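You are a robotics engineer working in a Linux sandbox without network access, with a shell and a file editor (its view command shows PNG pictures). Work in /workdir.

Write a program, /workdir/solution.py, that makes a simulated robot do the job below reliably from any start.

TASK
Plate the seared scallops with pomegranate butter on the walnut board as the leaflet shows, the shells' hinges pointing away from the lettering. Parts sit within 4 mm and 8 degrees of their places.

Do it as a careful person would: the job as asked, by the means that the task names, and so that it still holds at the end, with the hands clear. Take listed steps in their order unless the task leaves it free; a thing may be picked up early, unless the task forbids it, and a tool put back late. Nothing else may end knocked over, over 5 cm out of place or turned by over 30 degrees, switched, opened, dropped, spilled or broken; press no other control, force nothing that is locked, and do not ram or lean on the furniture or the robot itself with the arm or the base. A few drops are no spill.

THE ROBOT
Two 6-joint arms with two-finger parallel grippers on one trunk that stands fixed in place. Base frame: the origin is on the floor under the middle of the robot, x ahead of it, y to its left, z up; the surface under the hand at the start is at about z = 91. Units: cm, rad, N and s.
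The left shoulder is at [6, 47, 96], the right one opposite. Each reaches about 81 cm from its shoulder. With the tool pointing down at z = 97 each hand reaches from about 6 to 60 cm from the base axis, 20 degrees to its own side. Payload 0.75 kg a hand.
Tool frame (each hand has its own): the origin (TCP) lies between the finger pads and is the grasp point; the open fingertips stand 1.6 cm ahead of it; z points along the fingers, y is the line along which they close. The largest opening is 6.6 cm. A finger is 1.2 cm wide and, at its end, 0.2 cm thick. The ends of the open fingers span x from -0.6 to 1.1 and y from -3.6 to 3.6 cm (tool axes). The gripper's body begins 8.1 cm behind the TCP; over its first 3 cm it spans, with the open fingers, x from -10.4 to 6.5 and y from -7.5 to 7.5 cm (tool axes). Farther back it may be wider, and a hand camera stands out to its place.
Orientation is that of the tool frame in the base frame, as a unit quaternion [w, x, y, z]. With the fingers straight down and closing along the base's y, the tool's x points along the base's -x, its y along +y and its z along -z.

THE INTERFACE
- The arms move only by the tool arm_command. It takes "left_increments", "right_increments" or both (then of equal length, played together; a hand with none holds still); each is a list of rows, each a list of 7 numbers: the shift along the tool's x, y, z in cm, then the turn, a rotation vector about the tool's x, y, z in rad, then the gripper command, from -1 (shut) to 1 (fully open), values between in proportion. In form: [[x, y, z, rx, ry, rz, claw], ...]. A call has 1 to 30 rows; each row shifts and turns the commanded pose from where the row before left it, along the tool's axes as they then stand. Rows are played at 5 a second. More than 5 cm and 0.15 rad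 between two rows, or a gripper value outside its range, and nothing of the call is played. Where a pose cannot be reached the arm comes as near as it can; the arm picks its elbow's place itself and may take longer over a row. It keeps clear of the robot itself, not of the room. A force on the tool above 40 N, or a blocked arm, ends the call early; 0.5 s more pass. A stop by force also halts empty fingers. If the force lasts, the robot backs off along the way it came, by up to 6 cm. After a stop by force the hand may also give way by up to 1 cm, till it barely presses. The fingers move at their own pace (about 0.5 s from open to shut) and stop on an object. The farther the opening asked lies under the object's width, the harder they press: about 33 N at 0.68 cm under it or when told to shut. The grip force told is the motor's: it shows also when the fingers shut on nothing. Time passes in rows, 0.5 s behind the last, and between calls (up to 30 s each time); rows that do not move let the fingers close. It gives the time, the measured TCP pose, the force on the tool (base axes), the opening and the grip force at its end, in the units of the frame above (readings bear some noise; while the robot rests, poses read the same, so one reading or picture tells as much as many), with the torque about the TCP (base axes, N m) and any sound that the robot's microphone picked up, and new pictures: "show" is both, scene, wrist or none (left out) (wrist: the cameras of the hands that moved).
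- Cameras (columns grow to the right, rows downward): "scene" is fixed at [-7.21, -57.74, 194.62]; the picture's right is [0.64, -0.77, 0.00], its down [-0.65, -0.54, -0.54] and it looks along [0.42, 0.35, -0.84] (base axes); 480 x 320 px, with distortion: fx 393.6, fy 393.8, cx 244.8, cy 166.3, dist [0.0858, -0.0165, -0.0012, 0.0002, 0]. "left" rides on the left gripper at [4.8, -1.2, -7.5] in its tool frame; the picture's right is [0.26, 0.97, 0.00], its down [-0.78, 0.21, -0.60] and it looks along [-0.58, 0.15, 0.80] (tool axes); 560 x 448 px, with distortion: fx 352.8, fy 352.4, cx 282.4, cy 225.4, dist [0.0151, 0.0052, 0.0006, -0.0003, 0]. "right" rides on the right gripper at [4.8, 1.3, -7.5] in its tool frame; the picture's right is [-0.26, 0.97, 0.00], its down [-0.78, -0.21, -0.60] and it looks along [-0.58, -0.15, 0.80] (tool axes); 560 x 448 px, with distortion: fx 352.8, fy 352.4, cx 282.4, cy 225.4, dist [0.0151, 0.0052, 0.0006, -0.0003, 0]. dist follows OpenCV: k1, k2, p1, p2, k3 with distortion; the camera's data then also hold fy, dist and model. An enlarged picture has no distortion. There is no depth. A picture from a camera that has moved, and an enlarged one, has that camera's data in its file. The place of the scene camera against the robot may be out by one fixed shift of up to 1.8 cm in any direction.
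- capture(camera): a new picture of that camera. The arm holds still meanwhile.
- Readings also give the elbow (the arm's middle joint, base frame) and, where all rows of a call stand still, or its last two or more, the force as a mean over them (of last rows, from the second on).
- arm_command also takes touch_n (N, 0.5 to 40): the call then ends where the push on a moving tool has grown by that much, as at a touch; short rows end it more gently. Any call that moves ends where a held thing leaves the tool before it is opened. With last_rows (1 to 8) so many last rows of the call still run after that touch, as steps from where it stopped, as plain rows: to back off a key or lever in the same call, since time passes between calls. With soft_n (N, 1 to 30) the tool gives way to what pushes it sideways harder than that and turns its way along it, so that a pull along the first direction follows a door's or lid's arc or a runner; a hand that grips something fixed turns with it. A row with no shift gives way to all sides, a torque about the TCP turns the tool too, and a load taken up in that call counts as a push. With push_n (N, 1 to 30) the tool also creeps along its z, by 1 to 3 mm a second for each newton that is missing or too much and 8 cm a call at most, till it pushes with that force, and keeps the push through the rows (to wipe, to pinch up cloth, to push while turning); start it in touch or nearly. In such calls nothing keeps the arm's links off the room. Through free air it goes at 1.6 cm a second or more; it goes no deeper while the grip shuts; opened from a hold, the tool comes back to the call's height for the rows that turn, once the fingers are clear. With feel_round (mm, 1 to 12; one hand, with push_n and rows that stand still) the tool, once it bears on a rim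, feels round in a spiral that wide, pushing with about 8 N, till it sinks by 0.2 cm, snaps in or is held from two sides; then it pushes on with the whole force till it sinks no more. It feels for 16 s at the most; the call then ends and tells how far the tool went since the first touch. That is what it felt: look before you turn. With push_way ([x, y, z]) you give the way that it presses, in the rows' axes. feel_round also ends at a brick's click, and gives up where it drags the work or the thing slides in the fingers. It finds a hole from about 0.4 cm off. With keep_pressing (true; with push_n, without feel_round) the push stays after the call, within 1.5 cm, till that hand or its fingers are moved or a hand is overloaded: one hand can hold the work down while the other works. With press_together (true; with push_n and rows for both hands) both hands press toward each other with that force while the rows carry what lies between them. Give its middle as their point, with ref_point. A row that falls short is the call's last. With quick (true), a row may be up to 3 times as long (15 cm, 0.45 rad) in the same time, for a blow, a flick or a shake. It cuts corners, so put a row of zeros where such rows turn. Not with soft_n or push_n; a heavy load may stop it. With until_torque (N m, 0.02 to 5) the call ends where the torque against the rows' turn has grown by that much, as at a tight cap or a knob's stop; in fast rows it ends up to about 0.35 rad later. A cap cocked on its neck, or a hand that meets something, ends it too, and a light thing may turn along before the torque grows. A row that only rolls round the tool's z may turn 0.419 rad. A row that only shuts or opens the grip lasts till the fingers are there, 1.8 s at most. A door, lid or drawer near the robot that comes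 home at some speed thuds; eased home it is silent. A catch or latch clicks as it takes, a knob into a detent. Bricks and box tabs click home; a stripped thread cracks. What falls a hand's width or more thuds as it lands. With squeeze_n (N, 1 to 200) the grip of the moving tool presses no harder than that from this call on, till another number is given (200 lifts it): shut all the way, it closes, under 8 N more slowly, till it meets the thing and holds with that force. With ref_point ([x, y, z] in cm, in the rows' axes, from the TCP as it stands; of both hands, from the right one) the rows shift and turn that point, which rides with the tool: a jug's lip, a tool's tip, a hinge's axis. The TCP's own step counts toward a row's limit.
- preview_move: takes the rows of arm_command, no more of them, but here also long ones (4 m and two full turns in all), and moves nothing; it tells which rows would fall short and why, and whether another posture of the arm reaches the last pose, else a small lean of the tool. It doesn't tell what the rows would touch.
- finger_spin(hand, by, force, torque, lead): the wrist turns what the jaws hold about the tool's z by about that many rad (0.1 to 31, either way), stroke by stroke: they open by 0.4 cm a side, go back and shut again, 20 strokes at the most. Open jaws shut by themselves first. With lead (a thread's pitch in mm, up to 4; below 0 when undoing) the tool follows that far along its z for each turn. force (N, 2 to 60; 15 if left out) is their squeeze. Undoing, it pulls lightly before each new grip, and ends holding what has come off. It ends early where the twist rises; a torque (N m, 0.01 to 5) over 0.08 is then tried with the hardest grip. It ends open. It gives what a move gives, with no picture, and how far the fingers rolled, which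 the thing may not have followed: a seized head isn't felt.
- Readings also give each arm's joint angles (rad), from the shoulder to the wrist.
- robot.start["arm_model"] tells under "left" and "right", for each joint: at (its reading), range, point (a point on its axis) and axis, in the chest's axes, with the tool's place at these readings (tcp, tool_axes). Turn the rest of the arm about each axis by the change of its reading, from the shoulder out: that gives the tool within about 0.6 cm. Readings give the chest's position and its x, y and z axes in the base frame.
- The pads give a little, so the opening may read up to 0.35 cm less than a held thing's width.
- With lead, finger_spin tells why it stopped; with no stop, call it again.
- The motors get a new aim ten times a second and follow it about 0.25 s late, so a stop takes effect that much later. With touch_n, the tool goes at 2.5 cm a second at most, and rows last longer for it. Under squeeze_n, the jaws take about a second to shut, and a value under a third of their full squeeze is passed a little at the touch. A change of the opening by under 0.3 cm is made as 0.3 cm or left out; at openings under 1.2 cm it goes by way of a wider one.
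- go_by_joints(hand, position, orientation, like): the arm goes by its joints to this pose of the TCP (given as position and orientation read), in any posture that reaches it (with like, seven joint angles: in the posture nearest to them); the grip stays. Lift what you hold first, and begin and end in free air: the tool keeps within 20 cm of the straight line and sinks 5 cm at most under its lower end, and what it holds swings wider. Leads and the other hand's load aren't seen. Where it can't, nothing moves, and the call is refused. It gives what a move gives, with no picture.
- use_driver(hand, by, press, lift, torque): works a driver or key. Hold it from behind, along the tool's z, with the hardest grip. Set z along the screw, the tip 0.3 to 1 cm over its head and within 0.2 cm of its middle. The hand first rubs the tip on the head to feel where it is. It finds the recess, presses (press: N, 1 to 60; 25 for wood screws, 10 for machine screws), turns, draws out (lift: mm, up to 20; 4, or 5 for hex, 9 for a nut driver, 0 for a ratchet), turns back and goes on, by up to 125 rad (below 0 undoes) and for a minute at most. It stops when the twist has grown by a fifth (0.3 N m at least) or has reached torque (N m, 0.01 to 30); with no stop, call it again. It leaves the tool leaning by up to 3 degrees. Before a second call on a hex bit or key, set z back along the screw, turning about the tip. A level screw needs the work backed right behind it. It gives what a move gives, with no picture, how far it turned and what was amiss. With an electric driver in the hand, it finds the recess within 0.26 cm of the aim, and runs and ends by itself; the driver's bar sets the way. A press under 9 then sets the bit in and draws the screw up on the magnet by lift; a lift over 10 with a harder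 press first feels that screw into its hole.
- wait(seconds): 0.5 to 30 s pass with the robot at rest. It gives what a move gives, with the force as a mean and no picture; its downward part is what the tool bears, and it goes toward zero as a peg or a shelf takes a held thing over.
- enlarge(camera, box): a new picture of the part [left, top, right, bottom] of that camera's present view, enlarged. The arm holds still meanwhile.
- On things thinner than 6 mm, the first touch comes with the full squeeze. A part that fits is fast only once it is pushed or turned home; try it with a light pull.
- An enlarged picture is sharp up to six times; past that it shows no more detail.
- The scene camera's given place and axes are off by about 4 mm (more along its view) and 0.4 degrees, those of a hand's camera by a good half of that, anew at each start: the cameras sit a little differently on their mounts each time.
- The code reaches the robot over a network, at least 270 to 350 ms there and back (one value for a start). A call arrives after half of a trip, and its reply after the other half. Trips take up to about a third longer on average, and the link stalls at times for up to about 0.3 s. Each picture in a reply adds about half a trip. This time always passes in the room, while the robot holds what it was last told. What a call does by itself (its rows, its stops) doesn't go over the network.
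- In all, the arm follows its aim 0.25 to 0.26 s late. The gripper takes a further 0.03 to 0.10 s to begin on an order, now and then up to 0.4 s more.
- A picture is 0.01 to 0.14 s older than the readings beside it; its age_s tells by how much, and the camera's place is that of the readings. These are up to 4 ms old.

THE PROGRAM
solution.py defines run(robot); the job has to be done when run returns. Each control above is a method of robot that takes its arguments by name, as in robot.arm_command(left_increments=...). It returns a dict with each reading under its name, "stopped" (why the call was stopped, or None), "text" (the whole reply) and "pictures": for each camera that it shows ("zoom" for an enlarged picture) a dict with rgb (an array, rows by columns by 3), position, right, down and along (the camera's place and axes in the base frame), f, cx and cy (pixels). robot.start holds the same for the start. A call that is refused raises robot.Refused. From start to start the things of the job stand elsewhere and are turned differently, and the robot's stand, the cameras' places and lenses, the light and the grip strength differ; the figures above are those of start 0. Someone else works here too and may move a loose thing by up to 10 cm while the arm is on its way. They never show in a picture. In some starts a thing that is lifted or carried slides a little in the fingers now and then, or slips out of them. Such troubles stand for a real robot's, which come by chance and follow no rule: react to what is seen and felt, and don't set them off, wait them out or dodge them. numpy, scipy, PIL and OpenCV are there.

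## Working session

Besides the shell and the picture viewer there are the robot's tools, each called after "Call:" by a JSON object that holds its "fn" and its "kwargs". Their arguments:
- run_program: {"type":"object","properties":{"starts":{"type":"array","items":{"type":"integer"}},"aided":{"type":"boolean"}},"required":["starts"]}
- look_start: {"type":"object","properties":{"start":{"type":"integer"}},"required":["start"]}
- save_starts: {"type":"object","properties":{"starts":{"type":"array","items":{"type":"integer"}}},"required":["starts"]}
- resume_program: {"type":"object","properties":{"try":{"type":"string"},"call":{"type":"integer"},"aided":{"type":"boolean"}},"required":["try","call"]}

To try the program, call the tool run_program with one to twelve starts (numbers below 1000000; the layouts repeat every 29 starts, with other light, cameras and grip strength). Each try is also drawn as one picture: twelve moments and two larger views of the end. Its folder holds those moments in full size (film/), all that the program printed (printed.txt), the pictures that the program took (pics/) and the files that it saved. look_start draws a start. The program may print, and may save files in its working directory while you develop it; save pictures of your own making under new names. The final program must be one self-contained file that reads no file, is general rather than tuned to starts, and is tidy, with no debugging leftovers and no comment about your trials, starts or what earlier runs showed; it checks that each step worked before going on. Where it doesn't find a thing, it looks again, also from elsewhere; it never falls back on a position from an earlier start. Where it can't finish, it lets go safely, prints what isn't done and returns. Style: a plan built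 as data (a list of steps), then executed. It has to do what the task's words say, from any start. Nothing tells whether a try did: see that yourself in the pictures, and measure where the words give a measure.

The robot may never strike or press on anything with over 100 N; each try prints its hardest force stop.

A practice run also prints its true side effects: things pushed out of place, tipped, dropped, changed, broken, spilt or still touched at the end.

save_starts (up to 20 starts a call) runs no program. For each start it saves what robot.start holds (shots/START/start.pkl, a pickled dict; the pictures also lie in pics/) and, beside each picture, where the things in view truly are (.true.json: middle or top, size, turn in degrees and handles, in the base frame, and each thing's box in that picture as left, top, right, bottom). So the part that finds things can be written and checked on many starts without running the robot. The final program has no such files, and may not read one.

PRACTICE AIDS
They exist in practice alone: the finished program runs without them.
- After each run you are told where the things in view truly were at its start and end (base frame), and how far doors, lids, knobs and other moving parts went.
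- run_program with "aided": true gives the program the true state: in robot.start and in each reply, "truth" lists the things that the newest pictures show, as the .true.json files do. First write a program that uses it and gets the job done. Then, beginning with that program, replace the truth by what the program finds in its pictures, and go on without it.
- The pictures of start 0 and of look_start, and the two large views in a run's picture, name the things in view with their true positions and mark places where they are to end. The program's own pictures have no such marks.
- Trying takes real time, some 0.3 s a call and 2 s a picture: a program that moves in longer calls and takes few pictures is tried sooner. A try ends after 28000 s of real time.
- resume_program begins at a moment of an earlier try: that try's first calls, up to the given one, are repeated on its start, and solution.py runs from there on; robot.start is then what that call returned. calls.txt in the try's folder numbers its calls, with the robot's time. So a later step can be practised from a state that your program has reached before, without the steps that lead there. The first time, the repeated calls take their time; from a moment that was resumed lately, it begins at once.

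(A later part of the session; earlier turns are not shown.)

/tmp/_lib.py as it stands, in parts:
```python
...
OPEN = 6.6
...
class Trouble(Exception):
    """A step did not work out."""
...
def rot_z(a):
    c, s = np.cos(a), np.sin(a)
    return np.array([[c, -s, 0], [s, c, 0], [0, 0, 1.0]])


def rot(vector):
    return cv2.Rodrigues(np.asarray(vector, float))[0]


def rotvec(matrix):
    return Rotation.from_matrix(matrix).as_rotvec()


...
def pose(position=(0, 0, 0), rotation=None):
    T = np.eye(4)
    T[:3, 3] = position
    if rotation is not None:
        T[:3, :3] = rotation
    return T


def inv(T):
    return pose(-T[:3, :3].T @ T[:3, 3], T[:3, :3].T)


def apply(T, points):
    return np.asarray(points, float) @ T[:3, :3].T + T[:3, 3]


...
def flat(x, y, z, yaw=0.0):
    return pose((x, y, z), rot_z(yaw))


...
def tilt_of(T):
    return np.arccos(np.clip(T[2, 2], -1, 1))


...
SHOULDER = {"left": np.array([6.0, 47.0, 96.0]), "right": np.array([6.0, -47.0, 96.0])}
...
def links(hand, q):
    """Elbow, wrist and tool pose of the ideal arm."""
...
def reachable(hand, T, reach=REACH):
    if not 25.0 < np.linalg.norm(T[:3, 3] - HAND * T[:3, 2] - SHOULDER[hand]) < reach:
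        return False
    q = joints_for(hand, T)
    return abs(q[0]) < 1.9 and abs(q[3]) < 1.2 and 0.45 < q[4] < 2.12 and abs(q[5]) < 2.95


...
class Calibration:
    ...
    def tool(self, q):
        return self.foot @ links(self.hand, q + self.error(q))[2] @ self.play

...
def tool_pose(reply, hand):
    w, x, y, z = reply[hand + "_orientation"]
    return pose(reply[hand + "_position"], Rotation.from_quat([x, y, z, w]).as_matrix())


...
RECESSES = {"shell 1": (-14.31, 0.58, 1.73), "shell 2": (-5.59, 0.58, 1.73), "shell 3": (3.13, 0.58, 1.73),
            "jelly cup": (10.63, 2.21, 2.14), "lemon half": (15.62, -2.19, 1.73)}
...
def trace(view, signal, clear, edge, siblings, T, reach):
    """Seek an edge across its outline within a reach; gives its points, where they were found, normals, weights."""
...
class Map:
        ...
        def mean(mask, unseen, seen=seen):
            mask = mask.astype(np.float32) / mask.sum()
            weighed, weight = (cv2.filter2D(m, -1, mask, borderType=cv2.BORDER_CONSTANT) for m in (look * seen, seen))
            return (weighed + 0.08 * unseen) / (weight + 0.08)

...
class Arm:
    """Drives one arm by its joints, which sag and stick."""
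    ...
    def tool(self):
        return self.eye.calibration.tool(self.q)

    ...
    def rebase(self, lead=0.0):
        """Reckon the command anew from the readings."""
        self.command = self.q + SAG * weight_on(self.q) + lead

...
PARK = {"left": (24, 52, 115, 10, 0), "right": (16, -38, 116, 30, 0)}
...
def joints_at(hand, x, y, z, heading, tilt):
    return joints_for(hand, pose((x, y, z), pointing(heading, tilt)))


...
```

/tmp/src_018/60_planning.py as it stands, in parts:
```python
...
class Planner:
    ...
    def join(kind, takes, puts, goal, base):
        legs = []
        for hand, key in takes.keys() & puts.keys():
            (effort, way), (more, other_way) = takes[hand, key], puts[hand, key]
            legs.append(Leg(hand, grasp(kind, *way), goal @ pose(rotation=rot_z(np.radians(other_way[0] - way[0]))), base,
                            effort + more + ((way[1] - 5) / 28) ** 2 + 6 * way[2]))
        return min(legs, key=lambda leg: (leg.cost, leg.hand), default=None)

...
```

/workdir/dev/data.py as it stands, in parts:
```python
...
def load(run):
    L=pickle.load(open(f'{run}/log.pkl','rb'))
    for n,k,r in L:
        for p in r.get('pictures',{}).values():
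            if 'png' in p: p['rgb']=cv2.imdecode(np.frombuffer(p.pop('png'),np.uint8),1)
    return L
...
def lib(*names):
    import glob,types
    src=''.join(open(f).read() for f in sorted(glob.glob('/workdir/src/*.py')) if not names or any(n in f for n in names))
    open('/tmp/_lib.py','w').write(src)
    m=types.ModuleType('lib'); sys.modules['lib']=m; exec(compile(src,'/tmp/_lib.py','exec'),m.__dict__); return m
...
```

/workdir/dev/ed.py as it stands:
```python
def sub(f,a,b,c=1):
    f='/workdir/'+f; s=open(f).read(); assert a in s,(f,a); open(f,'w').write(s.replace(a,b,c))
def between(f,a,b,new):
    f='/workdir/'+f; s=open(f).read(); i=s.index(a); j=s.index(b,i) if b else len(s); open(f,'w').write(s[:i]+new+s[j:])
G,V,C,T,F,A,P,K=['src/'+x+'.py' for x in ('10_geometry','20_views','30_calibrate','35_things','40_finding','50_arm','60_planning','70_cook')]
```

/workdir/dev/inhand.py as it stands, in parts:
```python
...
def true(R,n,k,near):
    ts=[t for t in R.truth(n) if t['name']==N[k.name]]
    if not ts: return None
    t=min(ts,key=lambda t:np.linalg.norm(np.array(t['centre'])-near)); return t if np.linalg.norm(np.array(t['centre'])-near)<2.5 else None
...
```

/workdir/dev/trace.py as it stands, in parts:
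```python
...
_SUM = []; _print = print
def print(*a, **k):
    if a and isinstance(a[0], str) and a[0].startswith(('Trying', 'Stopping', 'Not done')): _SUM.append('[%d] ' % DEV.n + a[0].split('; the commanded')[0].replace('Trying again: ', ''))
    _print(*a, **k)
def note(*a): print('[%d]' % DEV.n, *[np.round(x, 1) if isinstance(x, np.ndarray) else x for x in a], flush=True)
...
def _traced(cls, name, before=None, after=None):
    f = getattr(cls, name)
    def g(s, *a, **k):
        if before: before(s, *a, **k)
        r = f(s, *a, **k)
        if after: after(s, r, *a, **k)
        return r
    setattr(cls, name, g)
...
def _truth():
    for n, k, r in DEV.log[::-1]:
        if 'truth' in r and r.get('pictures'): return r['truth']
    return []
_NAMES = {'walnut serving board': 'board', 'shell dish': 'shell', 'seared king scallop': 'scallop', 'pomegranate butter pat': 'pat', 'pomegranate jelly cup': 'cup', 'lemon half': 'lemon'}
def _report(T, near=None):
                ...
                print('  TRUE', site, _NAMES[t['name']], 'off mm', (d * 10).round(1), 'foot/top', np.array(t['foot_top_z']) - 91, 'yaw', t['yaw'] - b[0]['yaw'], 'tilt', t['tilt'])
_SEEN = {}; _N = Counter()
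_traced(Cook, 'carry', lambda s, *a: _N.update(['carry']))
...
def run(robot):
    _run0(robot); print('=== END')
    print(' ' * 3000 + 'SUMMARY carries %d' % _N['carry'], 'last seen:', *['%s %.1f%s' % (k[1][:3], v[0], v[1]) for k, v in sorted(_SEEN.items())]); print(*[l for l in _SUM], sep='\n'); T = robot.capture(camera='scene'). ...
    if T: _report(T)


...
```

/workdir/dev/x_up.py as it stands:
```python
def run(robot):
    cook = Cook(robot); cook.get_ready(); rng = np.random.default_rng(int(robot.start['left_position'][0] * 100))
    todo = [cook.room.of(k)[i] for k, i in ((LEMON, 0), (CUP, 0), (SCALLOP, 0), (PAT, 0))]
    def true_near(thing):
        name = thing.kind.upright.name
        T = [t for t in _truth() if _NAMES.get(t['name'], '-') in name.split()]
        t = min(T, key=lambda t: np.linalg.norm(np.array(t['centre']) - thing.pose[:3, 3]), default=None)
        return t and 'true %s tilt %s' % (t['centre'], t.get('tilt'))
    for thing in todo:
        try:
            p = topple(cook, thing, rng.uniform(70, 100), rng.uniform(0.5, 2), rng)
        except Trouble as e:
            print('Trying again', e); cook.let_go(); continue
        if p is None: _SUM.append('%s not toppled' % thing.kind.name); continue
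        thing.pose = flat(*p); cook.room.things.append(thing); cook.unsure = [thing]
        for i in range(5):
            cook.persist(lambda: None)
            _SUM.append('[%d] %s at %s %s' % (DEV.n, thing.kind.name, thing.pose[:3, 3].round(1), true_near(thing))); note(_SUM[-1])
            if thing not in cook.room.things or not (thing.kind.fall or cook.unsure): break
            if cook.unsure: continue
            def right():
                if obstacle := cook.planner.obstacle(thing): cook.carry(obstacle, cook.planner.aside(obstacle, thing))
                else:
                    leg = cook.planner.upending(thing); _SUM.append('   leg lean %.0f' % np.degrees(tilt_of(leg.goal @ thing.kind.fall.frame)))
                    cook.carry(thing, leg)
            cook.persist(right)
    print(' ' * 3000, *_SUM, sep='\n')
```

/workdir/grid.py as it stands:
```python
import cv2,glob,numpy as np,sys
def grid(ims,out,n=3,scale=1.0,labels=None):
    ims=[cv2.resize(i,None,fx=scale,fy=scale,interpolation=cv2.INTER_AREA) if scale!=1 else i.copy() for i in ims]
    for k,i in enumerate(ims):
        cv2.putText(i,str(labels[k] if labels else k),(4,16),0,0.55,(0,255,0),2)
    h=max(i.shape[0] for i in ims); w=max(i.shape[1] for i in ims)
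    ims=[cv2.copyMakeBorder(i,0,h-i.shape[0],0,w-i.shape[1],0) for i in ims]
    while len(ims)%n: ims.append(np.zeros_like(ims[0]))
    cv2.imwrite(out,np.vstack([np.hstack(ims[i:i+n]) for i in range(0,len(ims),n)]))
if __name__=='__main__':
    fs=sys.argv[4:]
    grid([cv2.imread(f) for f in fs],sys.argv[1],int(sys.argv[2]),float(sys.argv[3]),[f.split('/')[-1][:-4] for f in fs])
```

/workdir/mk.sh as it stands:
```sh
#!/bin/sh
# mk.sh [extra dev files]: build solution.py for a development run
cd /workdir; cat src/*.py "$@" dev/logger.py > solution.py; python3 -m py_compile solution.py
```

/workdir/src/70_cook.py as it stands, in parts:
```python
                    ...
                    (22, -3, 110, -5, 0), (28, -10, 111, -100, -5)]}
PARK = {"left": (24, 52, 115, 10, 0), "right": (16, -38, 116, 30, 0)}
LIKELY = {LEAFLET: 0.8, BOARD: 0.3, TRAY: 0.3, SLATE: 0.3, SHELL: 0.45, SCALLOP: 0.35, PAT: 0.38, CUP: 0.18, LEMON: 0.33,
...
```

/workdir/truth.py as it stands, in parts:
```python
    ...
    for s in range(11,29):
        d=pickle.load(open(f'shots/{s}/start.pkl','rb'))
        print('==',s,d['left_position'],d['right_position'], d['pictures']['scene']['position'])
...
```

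```bash
cd /workdir; cat dev/data.py | head -30; cat > dev/park.py <<'EOF'
import pickle,glob,json,numpy as np,itertools,sys
src=''.join(open(f).read() for f in sorted(glob.glob('/workdir/src/*.py'))); exec(src)
S=[]
for d in sorted(glob.glob('/workdir/shots/*/start.pkl'),key=lambda s:int(s.split('/')[-2])):
    s=pickle.load(open(d,'rb')); b=None
    for f in glob.glob(d.replace('start.pkl','')+'**/*.true.json',recursive=True):
        J=json.load(open(f)); J=J if isinstance(J,list) else next(v for v in J.values() if isinstance(v,list))
        for t in J:
            if 'board' in t['name'] and 'walnut' in t['name']: b=t
    if b is None: continue
    B=flat(*b['centre'][:2],91,np.radians(b['yaw'])); S.append((np.array(s['pictures']['scene']['position']),apply(B,[np.r_[r[:2],3] for r in RECESSES.values()])))
def hidden(hand,p):
    q=joints_at(hand,*p); e,w,T=links(hand,q)
    if not reachable(hand,T): return None
    P=np.r_[np.linspace(SHOULDER[hand],e,12),np.linspace(e,w,12),np.linspace(w,T[:3,3],10)]; out=[]
    for i,(c,pts) in enumerate(S):
        for t in pts:
            d=(t-c)/np.linalg.norm(t-c); r=P-c
            if np.linalg.norm(r-np.outer(r@d,d),axis=1).min()<5.5: out.append(i)
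    return out
print(len(S))
for hand,sg in (('left',1),('right',-1)):
    print(hand,PARK[hand],hidden(hand,PARK[hand]))
    res=[]
    for r,a,z in itertools.product((14,18,24,30,36),range(-60,101,20),(110,115,122)):
        p=(round(6+r*np.cos(np.radians(a))),round(sg*(47+r*np.sin(np.radians(a)))),z,sg*a,0); h=hidden(hand,p)
        if h is not None: res.append((len(set(h)),len(h),p,sorted(set(h))))
    for r in sorted(res)[:8]: print('  ',r)
EOF
python3 dev/park.py
```

```text
import pickle, numpy as np, cv2, sys
sys.path.insert(0,'/workdir')
np.set_printoptions(precision=2,suppress=True,linewidth=200)
def load(run):
    L=pickle.load(open(f'{run}/log.pkl','rb'))
    for n,k,r in L:
        for p in r.get('pictures',{}).values():
            if 'png' in p: p['rgb']=cv2.imdecode(np.frombuffer(p.pop('png'),np.uint8),1)
    return L
def alltruth(L):
    T=[]
    for n,k,r in L:
        for t in r.get('truth',[]):
            if 'size' in t and not any(o['centre']==t['centre'] for o in T): T.append(t)
    return T
def lib(*names):
    import glob,types
    src=''.join(open(f).read() for f in sorted(glob.glob('/workdir/src/*.py')) if not names or any(n in f for n in names))
    open('/tmp/_lib.py','w').write(src)
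    m=types.ModuleType('lib'); sys.modules['lib']=m; exec(compile(src,'/tmp/_lib.py','exec'),m.__dict__); return m
from grid import grid
def calibrated(S,run):
    L=load(run); eyes={h:S.Eye(h,L[0][2]) for h in S.HANDS}
    for h,(m,s,v) in pickle.load(open(run+'/cal.pkl','rb')).items(): eyes[h].mount,eyes[h].seat,eyes[h].calibration=m,s,S.Calibration(h,v)
    V=[S.View(eyes[h],r) for _,k,r in L[1:] for h in S.HANDS if h in r['pictures'] and h+'_width' in r]
    T=alltruth(L)
    return L,eyes,V,T
def ortho(S,V,T,z,half,res,mincos=0.8,mode='median'):
    G=S.apply(T,S.level_grid((-half[0],half[0]),(-half[1],half[1]),0,res)); G[...,2]=z; st=[]
    for v in V:
29
left (24, 52, 115, 10, 0) [1, 1, 1, 1, 3, 3, 3, 3, 6, 7, 7, 7, 8, 12, 14, 14, 16, 16, 17, 19, 19, 19, 19]
   (8, 19, (0, 82, 115, 100, 0), [1, 3, 7, 8, 12, 14, 17, 19])
   (8, 19, (12, 82, 110, 80, 0), [1, 3, 7, 8, 12, 14, 17, 19])
   (8, 20, (20, 59, 110, 40, 0), [1, 3, 6, 7, 12, 14, 16, 19])
   (8, 20, (20, 59, 115, 40, 0), [1, 3, 6, 7, 8, 14, 16, 19])
   (8, 20, (34, 70, 110, 40, 0), [1, 3, 7, 8, 12, 14, 17, 19])
   (8, 21, (12, 82, 115, 80, 0), [1, 3, 7, 8, 12, 14, 17, 19])
   (8, 21, (15, 63, 110, 60, 0), [1, 3, 6, 7, 8, 12, 14, 19])
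   (8, 21, (24, 78, 110, 60, 0), [1, 3, 7, 8, 12, 14, 17, 19])
right (16, -38, 116, 30, 0) [2, 2, 2, 9, 9, 18, 24]
   (0, 0, (24, -78, 115, -60, 0), [])
   (0, 0, (34, -70, 115, -40, 0), [])
   (1, 1, (34, -70, 110, -40, 0), [2])
   (1, 1, (40, -59, 115, -20, 0), [2])
   (1, 2, (0, -82, 110, -100, 0), [2])
   (1, 2, (0, -82, 115, -100, 0), [2])
   (1, 2, (24, -78, 110, -60, 0), [2])
   (1, 2, (40, -59, 110, -20, 0), [2])
```

```bash
cd /workdir; cat dev/slips.py | head -40; cat > dev/carry_paths.py <<'EOF'
import sys,glob,pickle,re,numpy as np
from data import lib
S=lib('10_','20_')
tot=[]
for run in sorted(sum((glob.glob(a) for a in sys.argv[1:]),[])):
    L=pickle.load(open(run+'/log.pkl','rb')); F=pickle.load(open(run+'/fits.pkl','rb'))
    near=[f for f in F if f['kind']=='rail'][0]['pose'][0,3]-29
    cur={}; out=[]
    for i in range(1,len(L)):
        n,k,r=L[i]
        if n!='arm_command': continue
        h='left' if 'left_increments' in k else 'right'; rows=np.array(k[h+'_increments'])
        prev=next(p for _,_,p in L[i-1::-1] if h+'_position' in p)
        if rows[-1,6]==-1:
            T=S.tool_pose(prev,h); c=cur.setdefault(h,[])
            for row in rows:
                T=T@S.pose(row[:3],S.rot(row[3:6])); c.append(T[:3,3].copy())
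            w=r[h+'_width']; cur[h+'w']=w if w>1 else cur.get(h+'w')
        elif h in cur:
            c=np.array(cur.pop(h)); out.append('%.1f:%+.0f/%.0f/%d'%(cur[h+'w'] or 0,c[:,0].min()-near,c[:,2].max()-91,len(c))); tot.append((c[:,0].min()-near,c[:,2].max()-91,(c[:,0]-near<2).mean()))
    print(run[-7:],*out)
tot=np.array(tot); print(len(tot),np.percentile(tot[:,0],[0,2,5,10,50]),np.percentile(tot[:,1],[50,90,100]),tot[:,2].mean())
EOF
cd dev; python3 carry_paths.py '../runs/026_*' '../runs/023_*'
```

```text
import sys,glob,re; sys.path.insert(0,'/workdir/dev')
from data import *
for f in sorted(sum([glob.glob(g+'/printed.txt') for g in sys.argv[1:]],[])):
    lines=open(f).read().split('\n'); L=None
    for i,l in enumerate(lines):
        m=re.match(r'\s+\[call (\d+)\] stopped in row (\d+) \((\w+) hand\): the held',l)
        if m:
            L=L or pickle.load(open(f.replace('printed.txt','log.pkl'),'rb')); n=int(m[1]); h=m[3]
            c=[x for x in lines[:i] if 'carry' in x][-1:] ; g=max(j for j in range(n) if L[j][1] and 'squeeze_n' in L[j][1])
            after=[x for x in lines[i:] if 'sized up' in x or 'found' in x][:1]
            print(f.split('/')[1],'call',n,'(+%d after grip)'%(n-g),'row',m[2],'of',len(L[n][1][h+'_increments']),'from',L[g][2][h+'_position'],'at',L[n][2][h+'_position'],c and c[0][:40],after and after[0][:75])
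start41 3.7:+12/12/53 3.7:+22/19/85 3.7:+26/14/88 3.8:+7/9/72 3.8:+7/9/71 3.8:+7/9/77 2.3:+4/11/80 2.2:+10/10/84 2.3:+2/11/89 2.2:+1/10/70 4.3:+5/10/102 4.5:+18/8/101
start42 3.7:+25/17/102 3.7:+22/19/66 3.7:+8/16/87 3.7:+8/9/46 3.8:+6/9/72 3.7:+7/9/72 2.2:+11/11/77 2.3:+4/11/68 2.3:+21/11/97 4.3:+23/15/88 4.5:+5/11/62 4.5:+20/10/37
start43 3.7:+24/15/67 3.7:+12/14/114 3.7:+9/20/109 3.6:+7/10/65 3.7:+8/9/50 3.7:+9/10/50 2.2:+11/11/92 2.2:+5/11/94 2.2:+8/11/66 4.2:+22/11/117 4.5:+15/20/89
start46 3.7:+26/14/61 3.7:+9/16/100 3.7:+23/24/79 3.7:+8/10/75 3.7:+8/10/60 3.8:+8/10/66 3.7:+22/11/74 3.7:+22/11/62 2.2:+3/11/73 2.2:+23/12/64 2.3:+4/11/71 2.2:+13/11/67 1.5:+18/12/40 2.2:+2/13/66 2.2:+2/12/56 2.2:+2/12/91 2.3:+2/11/56 2.2:+8/13/76 2.2:+8/12/56 2.2:+2/13/81 2.3:+2/12/71 2.2:+2/12/91
start47 3.7:+16/10/114 3.7:+13/8/53 3.7:+16/9/96 3.6:+13/16/89 3.7:+4/12/87 3.8:+9/12/49 3.8:+8/9/54 3.7:+21/10/39 3.7:+9/9/63 2.2:+5/11/49 2.2:+10/15/72 2.2:+2/11/77 4.3:+6/17/84 4.2:+6/11/81 4.6:+6/11/78 4.5:+6/11/98
start48 3.7:+14/8/87 3.7:+17/15/77 3.7:+16/11/71 3.7:+16/15/79 3.7:+7/9/44 3.8:+8/10/71 3.7:+8/9/75 2.3:+4/10/69 2.3:+3/8/55 2.2:+4/10/69 2.3:+10/11/92 4.3:+23/10/114 4.6:+18/12/180
start50 3.7:+21/11/12 3.7:+19/7/92 3.7:+21/16/81 3.7:+18/13/79 3.7:+7/20/103 3.7:+8/10/52 3.7:+8/10/88 3.7:+8/13/64 2.3:+8/10/89 2.3:+3/11/67 2.3:+5/13/83 4.2:+22/9/94 4.5:+11/10/93 4.5:+19/10/76
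start51 3.7:+21/15/76 3.7:+20/18/61 3.7:+7/15/212 3.7:+6/9/59 3.7:+6/10/95 3.7:+7/9/68 2.3:+10/10/90 2.3:+2/7/55 2.3:+2/11/68 2.2:+4/14/87 4.3:+19/19/86 4.6:+16/9/139
start46 3.7:+26/14/113 3.7:+9/16/105 3.7:+23/24/116 3.8:+9/9/90 3.7:+23/10/76 3.7:+8/10/75 3.8:+8/10/76 2.2:+3/11/76 2.2:+4/12/77 2.3:+13/11/77 2.2:+22/13/62 4.3:+18/13/69 4.6:+3/11/82
start52 3.7:+13/13/62 3.7:+25/18/73 3.7:+18/20/109 3.8:+9/9/62 3.8:+9/9/65 3.7:+9/10/76 2.3:+4/11/67 2.2:+24/13/60 2.2:+9/11/51 2.2:+23/12/66 2.2:+12/10/75 4.2:+24/15/85 4.6:+17/8/78
start53 3.7:+24/15/81 3.7:+7/16/88 3.7:+7/17/93 3.7:+8/9/64 3.8:+24/10/74 3.8:+7/10/75 3.7:+9/10/62 2.2:+2/11/68 2.2:+2/9/56 2.2:+2/11/59 2.2:+4/14/59 4.2:+22/11/75 4.5:+12/12/94
start54 3.7:+11/12/77 3.7:+9/15/109 3.7:+25/16/87 3.7:+8/10/58 3.7:+8/10/74 3.7:+8/10/64 2.2:+3/11/73 2.3:+3/10/61 2.2:+16/11/61 4.3:+23/15/85 4.6:+17/9/52 4.6:+19/10/63
start55 3.7:+25/14/49 3.7:+12/15/87 3.7:+15/13/87 3.7:+6/9/51 3.7:+6/9/55 3.7:+6/11/61 2.2:+4/11/77 2.2:+12/11/86 2.2:+9/11/68 4.3:+22/13/122 4.6:+18/9/51
start56 3.7:+24/15/59 3.7:+10/10/78 3.7:+22/19/92 3.7:+8/9/69 3.7:+20/10/67 3.7:+7/9/75 3.7:+7/10/74 2.3:+1/11/62 2.3:+7/11/86 2.2:+2/11/72 4.2:+20/11/78 4.5:+9/12/76
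start57 3.7:+20/9/77 3.7:+8/11/58 3.7:+20/23/265 3.7:+20/19/127 3.7:+6/12/61 3.7:+7/9/53 3.8:+6/10/65 2.2:+17/11/54 2.2:+3/12/65 2.2:+6/13/56 4.2:+22/16/140 4.2:+23/10/96 4.5:+13/12/82
start58 3.7:+19/14/155 3.7:+24/10/42 3.7:+13/10/59 3.7:+24/19/92 3.7:+7/12/44 3.7:+6/10/50 3.8:+6/10/58 2.2:+4/11/81 2.3:+5/11/105 2.2:+15/16/147 4.3:+22/13/139 4.6:+7/12/71
start59 3.7:+12/8/66 3.7:+4/12/88 3.7:+21/16/104 3.7:+8/9/59 3.7:+8/9/61 3.7:+8/9/73 2.2:+3/11/60 2.2:+20/12/59 2.3:+3/11/66 2.2:+7/11/84 4.4:+22/18/158 4.6:+18/9/70 4.6:+18/9/72
224 [0.66 1.62 1.85 2.98 8.7 ] [10.97 15.81 24.16] 0.025910296319845982
```

```bash
cd /workdir; python3 dev/slips.py 'runs/0*' 2>&1 | cut -c1-250
```

```text
012_start8 call 63 (+1 after grip) row 7 of 7 from [47.25, 41.59, 94.31] at [47.1, 41.65, 99.26] [50] carry shell left cost 1.5 last at [ []
Traceback (most recent call last):
  File "/workdir/dev/slips.py", line 9, in <module>
    c=[x for x in lines[:i] if 'carry' in x][-1:] ; g=max(j for j in range(n) if L[j][1] and 'squeeze_n' in L[j][1])
                                                      ~~~^^^^^^^^^^^^^^^^^^^^^^^^^^^^^^^^^^^^^^^^^^^^^^^^^^^^^^^^^^^
ValueError: max() iterable argument is empty
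```

```bash
cd /workdir; sed -i "s/g=max(j for j in range(n) if L\[j\]\[1\] and 'squeeze_n' in L\[j\]\[1\])/g=max((j for j in range(n) if L[j][1] and 'squeeze_n' in L[j][1]),default=0)/" dev/slips.py; python3 dev/slips.py 'runs/0*' 2>&1 | cut -c1-250
```

```text
012_start8 call 63 (+1 after grip) row 7 of 7 from [47.25, 41.59, 94.31] at [47.1, 41.65, 99.26] [50] carry shell left cost 1.5 last at [ []
013_start8 call 7 (+7 after grip) row 1 of 2 from [47.25, 41.6, 94.31] at [47.19, 41.64, 96.87] [] []
018_start14 call 169 (+1 after grip) row 6 of 7 from [34.61, 30.63, 94.32] at [34.57, 30.62, 98.25] [158] carry scallop left cost 0.7 last a [183] sized up scallop [34.2 31.2 91.4] tilt 0.0 yaw 0.0
019_start0 call 177 (+1 after grip) row 7 of 7 from [34.35, 5.67, 94.52] at [34.35, 5.62, 98.12] [165] carry scallop left cost 0.5 last a [192] sized up scallop [32.3 18.  94.9] tilt 0.0 yaw 0.0
020_start32 call 149 (+2 after grip) row 12 of 30 from [50.43, 35.48, 93.78] at [54.93, 21.84, 106.07] [136] carry shell left at [51.  35.1 94. [163] sized up shell [52.8 26.9 91.7] tilt 23.8 yaw -158.9
020_start32 call 288 (+1 after grip) row 7 of 7 from [33.95, 13.46, 94.09] at [33.9, 13.48, 97.78] [275] carry scallop left at [34.  12.6 9 [302] sized up scallop [33.9 12.5 91.4] tilt 0.0 yaw -0.0
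021_start65 call 158 (+1 after grip) row 7 of 7 from [31.49, 11.97, 94.24] at [31.53, 12.03, 97.93] [143] carry scallop left at [31.5 12.4 9 [172] sized up scallop [31.8 12.5 91.4] tilt 0.0 yaw -0.0
022_start33 call 204 (+1 after grip) row 7 of 7 from [36.48, 29.71, 94.2] at [36.43, 29.74, 97.99] [194] carry scallop left at [36.4 29.7 9 [219] sized up scallop [36.1 29.  91.4] tilt 0.0 yaw -0.0
022_start90 call 62 (+2 after grip) row 5 of 30 from [31.42, 35.79, 94.32] at [34.41, 33.64, 98.39] [51] carry shell left at [31.8 35.4 94.  [77] sized up shell [33.5 33.  91. ] tilt 0.0 yaw 11.1
023_start46 call 426 (+2 after grip) row 17 of 30 from [49.71, -14.74, 94.74] at [52.08, -6.21, 101.22] [414] carry jelly cup right at [ 49.4 -1 [493] sized up jelly cup [54.  16.6 93. ] tilt 0.0 yaw 0.0
023_start50 call 61 (+1 after grip) row 8 of 9 from [43.25, 48.97, 93.75] at [42.95, 49.0, 100.97] [51] carry shell left at [43.1 48.6 93.8 [75] sized up shell [44.5 47.6 91. ] tilt 0.0 yaw 46.0
026_start52 call 241 (+1 after grip) row 5 of 7 from [51.15, 35.37, 97.51] at [50.87, 35.42, 100.08] [216] carry butter pat left at [30.4  0. [255] sized up butter pat [50.8 35.4 96.1] tilt 0.0 yaw 0.0
```

```bash
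cd /workdir; awk '/^\[216\] carry/,/^\[262\]/' runs/026_start52/printed.txt | grep -v "measure_anew toppled" | cut -c1-200 | head -40; python3 - <<'EOF'
import pickle,numpy as np
L=pickle.load(open('runs/026_start52/log.pkl','rb'))
for i in range(224,246):
    n,k,r=L[i]
    if n=='arm_command': print(i,len(k['left_increments']),round(k['left_increments'][-1][6],2),k.get('squeeze_n'),r['left_position'],r['left_width'],r['left_grasp_force'],r['left_wrist_force'],r['clock'],r['stopped'])
    else: print(i,n)
EOF
```

```text
[216] carry butter pat left at [30.4  0.4 93.3] span 51 h -152 t -18 -> at [50.7 35.2 98.1] span 47 h -19 t 12
    fit78 _confirm butter pat at [31.51  0.49 91.68] d [-0.1 -0.1  0.2] r [-0. -0. -0.] tilt 32.3 share 0.55 n 77 like 0.21
[229]   sink: miss before 1.0 at height 6.9; err [ 0.5  0.2 -1.2]
[230] fingers 0 -> 2.27 3.2
    fit79 feel_for butter pat at [50.46 35.3  98.47] d [ 0.  -0.   3.4] r [-0.  0. -0.] tilt 2.8 share 0.65 n 43 like 0.71
    fit80 feel_for butter pat at [50.46 35.3  97.55] d [ 0.  -0.   0.1] r [-0. -0.  0.] tilt 2.8 share 0.43 n 47 like 0.71
    fit81 feel_for butter pat at [50.47 35.3  97.32] d [0.  0.  3.8] r [0. 0. 0.] tilt 2.8 share 0.36 n 56 like 0.66
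    fit82 _confirm scallop at [50.54 35.28 93.47] d [-0.   0.2 -0.3] r [ 0.  0. -0.] tilt 0.0 share 0.90 n 31 like 0.86
[239]   sink: miss before 0.3 at height 4.9; err [0.2 0.5 2.2]
   [call 241] stopped in row 5 (left hand): the held thing left the tool; the commanded pose is now the measured one []
Trying again: the left arm was stopped: stopped in row 5 (left hand): the held thing left the tool; the commanded pose is now the measured one.
[243] find again butter pat
    fit83 measure_anew butter pat at [50.84 35.37 96.2 ] d [ 2.4 -0.3  1. ] r [ 1.4 -3.2  0. ] tilt 3.5 share 0.85 n 231 like 1.00
    fit84 measure_anew butter pat at [50.81 35.36 96.1 ] d [0.3 0.1 0. ] r [-0. -0.  0.] tilt 0.0 share 0.83 n 231 like 1.00
    fit85 measure_anew butter pat at [50.85 35.36 96.17] d [ 0.5 -0.4  0.7] r [ 0.  -2.5  0. ] tilt 2.5 share 0.86 n 231 like 1.00
    fit86 measure_anew butter pat at [50.81 35.36 96.1 ] d [0. 0. 0.] r [-0. -0.  0.] tilt 0.0 share 0.84 n 231 like 1.00
[255] sized up butter pat [50.8 35.4 96.1] tilt 0.0 yaw 0.0
[255] carry butter pat left at [50.9 35.4 98.1] span 48 h 18 t 12 -> at [50.6 35.2 98.1] span 47 h -1 t 12
    fit111 _confirm butter pat at [50.81 35.34 96.11] d [-0.1 -0.2  0.1] r [ 0.1 -0.   0. ] tilt 0.1 share 0.65 n 77 like 0.94
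[265]   sink: miss before 0.9 at height 3.3; err [ 0.7 -0.5 -0.2]
[266] fingers 0 -> 2.19 3.7
    fit112 feel_for butter pat at [50.39 35.18 98.2 ] d [ 0.  -0.   0.4] r [ 0. -0. -0.] tilt 2.5 share 0.81 n 43 like 0.25
    fit113 feel_for butter pat at [50.39 35.18 98.16] d [ 0. -0.  6.] r [ 0. -0. -0.] tilt 2.5 share 0.81 n 43 like 0.24
    fit114 feel_for butter pat at [50.39 35.18 97.1 ] d [ 0.  -0.   1.4] r [-0. -0. -0.] tilt 2.5 share 0.59 n 56 like 0.15
    fit115 _confirm scallop at [50.56 35.28 93.49] d [ 0.1  0.2 -0.1] r [ 0. -0. -0.] tilt 0.0 share 1.00 n 28 like 0.87
[277]   sink: miss before 0.5 at height 3.3; err [-0.7 -0.3  0.1]
    fit116 _confirm board at [49.69 20.92 91.  ] d [ 0. -0.  0.] r [-0. -0.  0.] tilt 0.0 share 0.96 n 93 like 0.98
    fit117 _confirm butter pat at [50.44 35.17 96.15] d [-0.3  0.1  0.5] r [ 1.2 -1.2  0. ] tilt 1.7 share 0.90 n 154 like 1.00
    fit118 _confirm butter pat at [50.44 35.15 96.1 ] d [ 0.1 -0.   0. ] r [ 0. -0.  0.] tilt 0.0 share 0.90 n 154 like 1.00
    fit119 _confirm shell at [50.63 35.27 92.47] d [-0.2  0.1  0.7] r [-0.  -0.   0.1] tilt 0.1 share 1.00 n 224 like 0.79
    fit120 _confirm shell at [50.64 35.27 92.4 ] d [0.1 0.  0. ] r [ 0. -0.  0.] tilt 0.0 share 1.00 n 224 like 0.80
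    fit121 _confirm scallop at [50.55 35.32 93.46] d [ 0.1  0.6 -0.4] r [ 1.3 -0.5  0. ] tilt 1.4 share 0.88 n 86 like 0.78
    fit122 _confirm scallop at [50.53 35.27 93.5 ] d [-0.1 -0.  -0. ] r [ 0. -0.  0.] tilt 0.0 share 0.89 n 84 like 0.77
[283] seen shell 1 shell [-0.6  0.3 -0. ] tilt 0.0 yaw 0.1
[283] seen shell 1 scallop [-0.6 -0.9 -0. ] tilt 0.0 
[283] seen shell 1 butter pat [ 0.6 -1.7 -0. ] tilt 0.0 
[283] carry butter pat left at [35.5 15.5 92.9] span 46 h -89 t 0 -> at [50.6 26.2 98. ] span 53 h -64 t 0
    fit123 _confirm butter pat at [35.54 15.76 91.02] d [-0.1 -0.2  0.2] r [0.  0.1 0. ] tilt 0.1 share 0.69 n 77 like 0.95
[291]   sink: miss before 0.5 at height 7.4; err [-0.2  0.6 -1.2]
[292] fingers 0 -> 2.24 4.4
224 5 0.08 None [30.55, -0.07, 96.4] 3.65 0.0 [-1.5, 6.9, 0.2] 593.6 None
225 5 0.08 None [30.59, -0.12, 96.21] 3.65 0.1 [-2.1, 2.9, 2.8] 595.6 None
226 5 0.08 None [30.6, -0.13, 95.15] 3.65 0.1 [-1.8, 4.9, 0.6] 597.5 None
227 capture
228 5 0.08 None [30.63, -0.15, 94.25] 3.65 0.2 [-1.3, 3.9, 2.0] 600.0 None
229 5 0.08 None [30.59, -0.06, 93.44] 3.65 0.1 [-1.8, 3.6, 1.9] 601.8 None
230 3 -1.0 2.5 [30.57, -0.11, 93.3] 2.27 3.2 [0.9, -2.3, 2.3] 604.1 None
231 7 -1.0 None [30.54, -0.04, 96.51] 2.27 3.3 [0.1, -1.5, -6.3] 606.4 None
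232 27 -1.0 None [51.29, 35.33, 101.6] 2.27 2.9 [11.6, -3.8, 1.6] 612.7 None
233 5 -1.0 None [50.86, 35.4, 100.99] 2.27 3.7 [10.7, -4.0, 2.1] 614.5 None
234 5 -1.0 None [50.94, 35.41, 100.9] 2.27 2.8 [-0.5, 0.8, 2.5] 616.4 None
235 5 -1.0 None [51.0, 35.37, 100.03] 2.27 3.8 [-0.1, -0.6, 3.7] 618.3 None
236 capture
237 5 -1.0 None [51.11, 35.37, 98.1] 2.27 3.2 [1.2, -0.4, 3.9] 620.8 None
238 5 -1.0 None [51.13, 35.39, 97.87] 2.27 3.6 [-3.2, 1.6, 4.1] 622.7 None
239 5 -1.0 None [51.15, 35.39, 97.82] 2.27 3.4 [-5.3, 1.8, 5.7] 624.6 None
240 3 0.08 2.5 [51.15, 35.37, 97.51] 3.59 3.3 [-0.7, 0.0, 5.0] 626.6 None
241 7 0.08 None [50.87, 35.42, 100.08] 3.51 0.0 [-1.4, 0.4, -1.4] 628.9 stopped in row 5 (left hand): the held thing left the tool; the commanded pose is now the measured one
242 3 0.43 20 [50.86, 35.42, 100.09] 4.7 0.1 [-4.0, 1.1, -2.5] 630.5 None
243 7 0.43 None [50.39, 35.55, 103.86] 4.7 0.0 [3.3, -1.3, -4.1] 632.8 None
244 13 1.0 None [46.95, 37.0, 108.07] 6.59 0.1 [-10.2, 2.9, -6.5] 636.4 None
245 capture
```

```bash
cd /workdir; python3 - <<'EOF'
import sys; sys.path.insert(0,'dev')
from ed import *
sub(K,'"right": (16, -38, 116, 30, 0)}','"right": (20, -33, 117, 55, 20)}')
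EOF
cat > dev/x_slip.py <<'EOF'


# ---- development: let go of things in mid-carry
_RNG = [None]; _DUE = [None]; _SLIPS = [0]; _P = {'shell': 0.45, 'scallop': 0.25, 'butter pat': 0.25, 'jelly cup': 0.6, 'lemon half': 0.6}; _HAD = Counter()
def _after_take(s, r, thing, leg):
    if _RNG[0] is None: _RNG[0] = np.random.default_rng(int(abs(DEV.start['left_position'][0] * 1000 + DEV.start['pictures']['scene']['f'] * 100)))
    name = thing.kind.name
    _DUE[0] = None
    if _HAD[name] < 1 and _RNG[0].random() < _P.get(name, 0): _DUE[0] = [int(_RNG[0].integers(6, 27)), name]
_traced(Cook, 'take', None, _after_take)
_play = Arm.play
def _slippy(s, commands, **options):
    due = _DUE[0]
    if due and s.opening == 0:
        if due[0] >= len(commands): due[0] -= len(commands)
        else:
            _DUE[0] = None; _HAD[due[1]] += 1; rows = []
            for i, command in enumerate(commands[:due[0] + 3][:30]):
                step = inv(links(s.hand, s.command)[2]) @ links(s.hand, command)[2]
                rows.append([*step[:3, 3], *rotvec(step[:3, :3]), -1 if i < due[0] - 1 else 2 * (s.width + 0.5) / OPEN - 1]); s.command = command
            s.reply = s.robot.arm_command(**{s.hand + '_increments': np.array(rows).tolist()})
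            _play(s, [s.command] * 3); s.rebase()
            _SUM.append('[%d] SLIP %s at %s' % (DEV.n, due[1], s.tool[:3, 3].round())); note(_SUM[-1])
            raise Trouble('slipped')
    if s.opening != 0: _DUE[0] = None
    return _play(s, commands, **options)
Arm.play = _slippy
def _sized(s, r, t):
    T = [x for x in _truth() if _NAMES.get(x['name'], '-') in t.kind.upright.name.split()]
    x = min(T, key=lambda x: np.linalg.norm(np.array(x['centre']) - t.pose[:3, 3]), default=None)
    _SUM.append('  [%d] sized %s %s %s t%.0f; true %s' % (DEV.n, r, t.kind.name, t.pose[:3, 3].round(1), np.degrees(tilt_of(t.pose)), x and (x['centre'], x.get('tilt'))))
_traced(Cook, 'size_up', None, _sized)
EOF
python3 - <<'EOF'
s=open('/workdir/dev/trace.py').read()
s=s.replace("print(' ' * 3000 + 'SUMMARY","print(' ' * 3000 + '\\nSUMMARY").replace("    if T: _report(T)\n","    if T: _print('TRUE', *_brief(T))\n")
s=s.replace("_SEEN = {}","""def _brief(T):
    b = [t for t in T if t['name'] == 'walnut serving board']
    if not b: return []
    B = flat(*b[0]['centre'][:2], 91, np.radians(b[0]['yaw'])); out = []
    for t in T:
        if t['name'] in _NAMES and t is not b[0]:
            p = apply(inv(B), t['centre'])
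            if t['name'] == 'shell dish': p = p - 0.29 * rot_z(np.radians(t['yaw'] - b[0]['yaw']))[:, 1]
            out.append('%s %.1f%s' % (_NAMES[t['name']][:3], 10 * min(np.hypot(*(p[:2] - r[:2])) for r in RECESSES.values()), 't%d' % t['tilt'] if t.get('tilt', 0) > 1 else ''))
    return out
_SEEN = {}""",1)
open('/workdir/dev/trace.py','w').write(s)
EOF
./mk.sh dev/trace.py dev/x_slip.py
```

```text
(no output)
```

Call:
{"fn": "run_program", "kwargs": {"starts": [1,2,4,6,9,11,14,16], "aided": true}}

```text
start 1: the program ran to its end; ended at 1410 s after 535 calls; force stops 0; side effects: none; picture: runs/027_start1/film.png
truly, at the start (base frame, cm): walnut serving board middle [42.4, 11.0, 92.0], turned -91.0 degrees; shell dish middle [44.5, 38.6, 92.2], turned -157.0 degrees; seared king scallop middle [30.5, 26.2, 92.7], turned -90.0 degrees; pomegranate butter pat middle [29.4, -18.4, 91.6], turned 137.0 degrees; shell dish middle [31.9, 40.3, 92.2], turned -128.0 degrees; seared king scallop middle [30.5, 19.0, 92.7], turned -20.0 degrees; pomegranate butter pat middle [26.9, -12.6, 92.1], turned 30.0 degrees; shell dish middle [29.5, 52.0, 92.2], turned 92.0 degrees; seared king scallop middle [30.5, 11.8, 92.7], turned 50.0 degrees; pomegranate butter pat middle [25.3, 4.8, 91.6], turned -57.0 degrees; pomegranate jelly cup middle [48.1, -17.3, 92.8], turned -93.0 degrees; lemon half middle [40.8, -13.6, 92.5], turned -180.0 degrees; steel resting tray middle [30.5, 19.0, 91.4], turned -90.0 degrees; butter slate middle [30.5, -4.3, 91.3], turned -90.0 degrees; measuring jug middle [62.5, -21.0, 98.2], turned 20.0 degrees; leaflet middle [40.4, -45.0, 104.3], turned -90.0 degrees
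truly, at the end (base frame, cm): walnut serving board middle [42.4, 11.1, 92.0], turned -91.0 degrees; shell dish middle [43.2, 7.8, 93.6], turned -92.0 degrees; seared king scallop middle [43.1, 25.3, 94.8], turned -95.0 degrees; pomegranate butter pat middle [42.9, 8.0, 96.7], turned 155.0 degrees; shell dish middle [43.4, 25.3, 93.6], turned -92.0 degrees; seared king scallop middle [42.9, 16.6, 94.8], turned -11.0 degrees; pomegranate butter pat middle [42.9, 16.7, 96.7], turned 26.0 degrees; shell dish middle [43.2, 16.7, 93.6], turned -90.0 degrees; seared king scallop middle [43.0, 8.0, 94.8], turned 58.0 degrees; pomegranate butter pat middle [43.1, 25.3, 96.7], turned -39.0 degrees; pomegranate jelly cup middle [44.5, 0.4, 94.2], turned -1.0 degrees; lemon half middle [40.0, -4.5, 93.9], turned -176.0 degrees; leaflet middle [40.4, -45.0, 104.3], turned -90.0 degrees; butter slate middle [30.5, -4.3, 91.3], turned -90.0 degrees; steel resting tray middle [30.5, 19.0, 91.4], turned -90.0 degrees
truly, parts that move: salt mill head turns from 0 (shut) to 360 (open) degrees: 0 at the start, 0 to 0 on the way, 0 at the end; pepper mill head turns from 0 (shut) to 360 (open) degrees: -0 at the start, -0 to -0 on the way, -0 at the end; steel roll-top box lid turns from 0 (shut) to 78 (open) degrees: -0 at the start, -0 to -0 on the way, -0 at the end
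                                                                                                                                                                                                                                                                                                                                                                                                                                                                                                                                                                                                                                                                                                                                                                                                                                                                                                                                                                                                                                                                                                                                                                                                                                                                                                                                                                                                                                                                                                                                                                                                                                                                                                                                                          
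SUMMARY carries 14 last seen: jel 0.1 lem 0.8 but 0.6 sca 0.7 she 0.7/-2 but 1.4 sca 1.3 she 1.3/0 but 1.4 sca 1.7 she 0.4/-1
  [133] sized True shell [42.1 38.4 91. ] t0; true ([42.5, 37.8, 92.2], 0)
[205] SLIP scallop at [43. 17. 99.]
[205] slipped.
  [219] sized True scallop [42.6 16.9 93.5] t0; true ([42.9, 16.6, 94.8], 0)
[362] SLIP jelly cup at [ 46. -16.  98.]
[362] slipped.
  [382] sized True jelly cup [ 45.3 -16.6  91. ] t0; true ([45.4, -16.9, 92.8], 0)
[429] SLIP lemon half at [40. -4. 98.]
[429] slipped.
  [443] sized True toppled lemon half [41.4 -3.4 93.3] t46; true ([40.1, -4.4, 93.9], 0)
  [480] sized True lemon half [ 37.6 -11.8  91. ] t0; true ([37.7, -12.0, 92.5], 0)
TRUE she 1.5 sca 1.6 pat 0.5 she 1.5 sca 1.9 pat 1.8 she 1.7 sca 0.8 pat 1.6 cup 0.8 lem 0.7
real s 747 calls 535

start 2: the program ran to its end; ended at 2121 s after 781 calls; force stops 0; side effects: none; picture: runs/027_start2/film.png
truly, at the start (base frame, cm): walnut serving board middle [53.4, 11.9, 92.0], turned -87.0 degrees; shell dish middle [53.7, 37.6, 92.2], turned -78.0 degrees; seared king scallop middle [39.7, 25.3, 92.7], turned -96.0 degrees; pomegranate butter pat middle [35.4, 2.1, 91.6], turned 93.0 degrees; shell dish middle [40.1, 42.8, 92.2], turned 162.0 degrees; seared king scallop middle [38.9, 18.2, 92.7], turned -26.0 degrees; pomegranate butter pat middle [52.1, -12.5, 91.6], turned -124.0 degrees; shell dish middle [54.3, 47.7, 92.2], turned 96.0 degrees; seared king scallop middle [38.2, 11.0, 92.7], turned 44.0 degrees; pomegranate butter pat middle [34.7, -4.5, 91.6], turned -87.0 degrees; pomegranate jelly cup middle [53.4, -19.0, 92.8], turned 150.0 degrees; lemon half middle [45.0, -18.8, 92.5], turned 97.0 degrees; steel resting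 tray middle [38.9, 18.2, 91.4], turned -96.0 degrees; butter slate middle [40.5, -4.3, 91.3], turned -90.0 degrees; leaflet middle [47.3, -45.4, 104.3], turned -90.0 degrees
truly, at the end (base frame, cm): walnut serving board middle [53.4, 11.9, 92.0], turned -87.0 degrees; shell dish middle [54.5, 8.8, 93.6], turned -86.0 degrees; seared king scallop middle [54.1, 8.7, 94.8], turned -111.0 degrees; pomegranate butter pat middle [54.1, 8.8, 96.7], turned -43.0 degrees; shell dish middle [53.9, 17.5, 93.6], turned -88.0 degrees; seared king scallop middle [53.3, 26.2, 94.8], turned -5.0 degrees; pomegranate butter pat middle [53.8, 17.4, 96.7], turned -58.0 degrees; shell dish middle [53.4, 26.2, 93.6], turned -87.0 degrees; seared king scallop middle [53.6, 17.4, 94.8], turned 46.0 degrees; pomegranate butter pat middle [53.3, 26.3, 96.7], turned -57.0 degrees; pomegranate jelly cup middle [56.1, 1.5, 94.2], turned -127.0 degrees; lemon half middle [51.9, -3.9, 93.9], turned -33.0 degrees; leaflet middle [47.3, -45.4, 104.3], turned -90.0 degrees; butter slate middle [40.5, -4.3, 91.3], turned -90.0 degrees; steel resting tray middle [38.9, 18.2, 91.4], turned -96.0 degrees
truly, parts that move: salt mill head turns from 0 (shut) to 360 (open) degrees: 0 at the start, 0 to 0 on the way, 0 at the end; pepper mill head turns from 0 (shut) to 360 (open) degrees: -0 at the start, -0 to -0 on the way, -0 at the end; steel roll-top box lid turns from 0 (shut) to 78 (open) degrees: -0 at the start, -0 to -0 on the way, -0 at the end
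                                                                                                                                                                                                                                                                                                                                                                                                                                                                                                                                                                                                                                                                                                                                                                                                                                                                                                                                                                                                                                                                                                                                                                                                                                                                                                                                                                           
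SUMMARY carries 22 last seen: jel 1.9 lem 1.1 but 0.5 sca 1.3 she 0.7/0 but 2.2 sca 1.3 she 0.4/-1 but 0.5 sca 2.1 she 1.1/1
[88] the shell is not where it was.
  [102] sized True shell [44.9 40.3 91. ] t0; true ([44.8, 40.2, 92.2], 0)
[138] SLIP shell at [58. 38. 98.]
[138] slipped.
  [152] sized True shell [54.7 37.3 91. ] t0; true ([55.0, 37.5, 92.2], 0)
[325] SLIP butter pat at [46. 12. 99.]
[325] slipped.
  [339] sized True toppled butter pat [38.4  5.7 91. ] t0; true ([38.4, 5.8, 92.2], 90)
  [375] sized True butter pat [ 38.8 -17.8  91. ] t0; true ([38.7, -17.5, 91.6], 180)
[566] SLIP jelly cup at [ 53. -16. 107.]
[566] slipped.
  [582] sized True jelly cup [ 53.  -18.3  91. ] t0; true ([52.9, -18.1, 92.8], 0)
[630] SLIP lemon half at [ 47. -15. 106.]
[630] slipped.
  [644] sized True toppled lemon half [ 51.2 -12.9  89.3] t22; true ([51.9, -12.5, 92.5], 180)
  [686] sized True toppled lemon half [ 45.9 -16.3  91. ] t0; true ([45.8, -16.1, 92.5], 180)
  [724] sized True lemon half [ 40.2 -16.6  91. ] t0; true ([40.1, -16.4, 92.5], 0)
TRUE she 0.7 sca 1.1 pat 0.4t180 she 0.8 sca 0.7 pat 1.6 she 1.3 sca 1.4 pat 1.1 cup 1.2 lem 1.6
real s 1061 calls 781

start 4: the program ran to its end; ended at 1459 s after 558 calls; force stops 0; side effects: none; picture: runs/027_start4/film.png
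truly, at the start (base frame, cm): walnut serving board middle [49.6, 13.8, 92.0], turned -89.0 degrees; shell dish middle [50.6, 47.4, 92.2], turned -94.0 degrees; seared king scallop middle [36.4, 29.8, 92.7], turned -92.0 degrees; pomegranate butter pat middle [40.0, 4.1, 91.6], turned -166.0 degrees; shell dish middle [37.8, 43.8, 92.2], turned 22.0 degrees; seared king scallop middle [36.1, 22.6, 92.7], turned -22.0 degrees; pomegranate butter pat middle [34.2, -12.0, 91.6], turned -39.0 degrees; shell dish middle [51.2, 60.3, 92.2], turned -47.0 degrees; seared king scallop middle [35.8, 15.4, 92.7], turned 48.0 degrees; pomegranate butter pat middle [34.6, 2.7, 92.3], turned -90.0 degrees; pomegranate jelly cup middle [49.8, -12.8, 92.8], turned 122.0 degrees; lemon half middle [42.6, -13.3, 92.5], turned -94.0 degrees; steel resting tray middle [36.1, 22.6, 91.4], turned -92.0 degrees; butter slate middle [34.9, -0.1, 91.3], turned -89.0 degrees; leaflet middle [45.0, -39.8, 104.3], turned -92.0 degrees; measuring jug middle [67.5, -16.0, 98.2], turned 20.0 degrees
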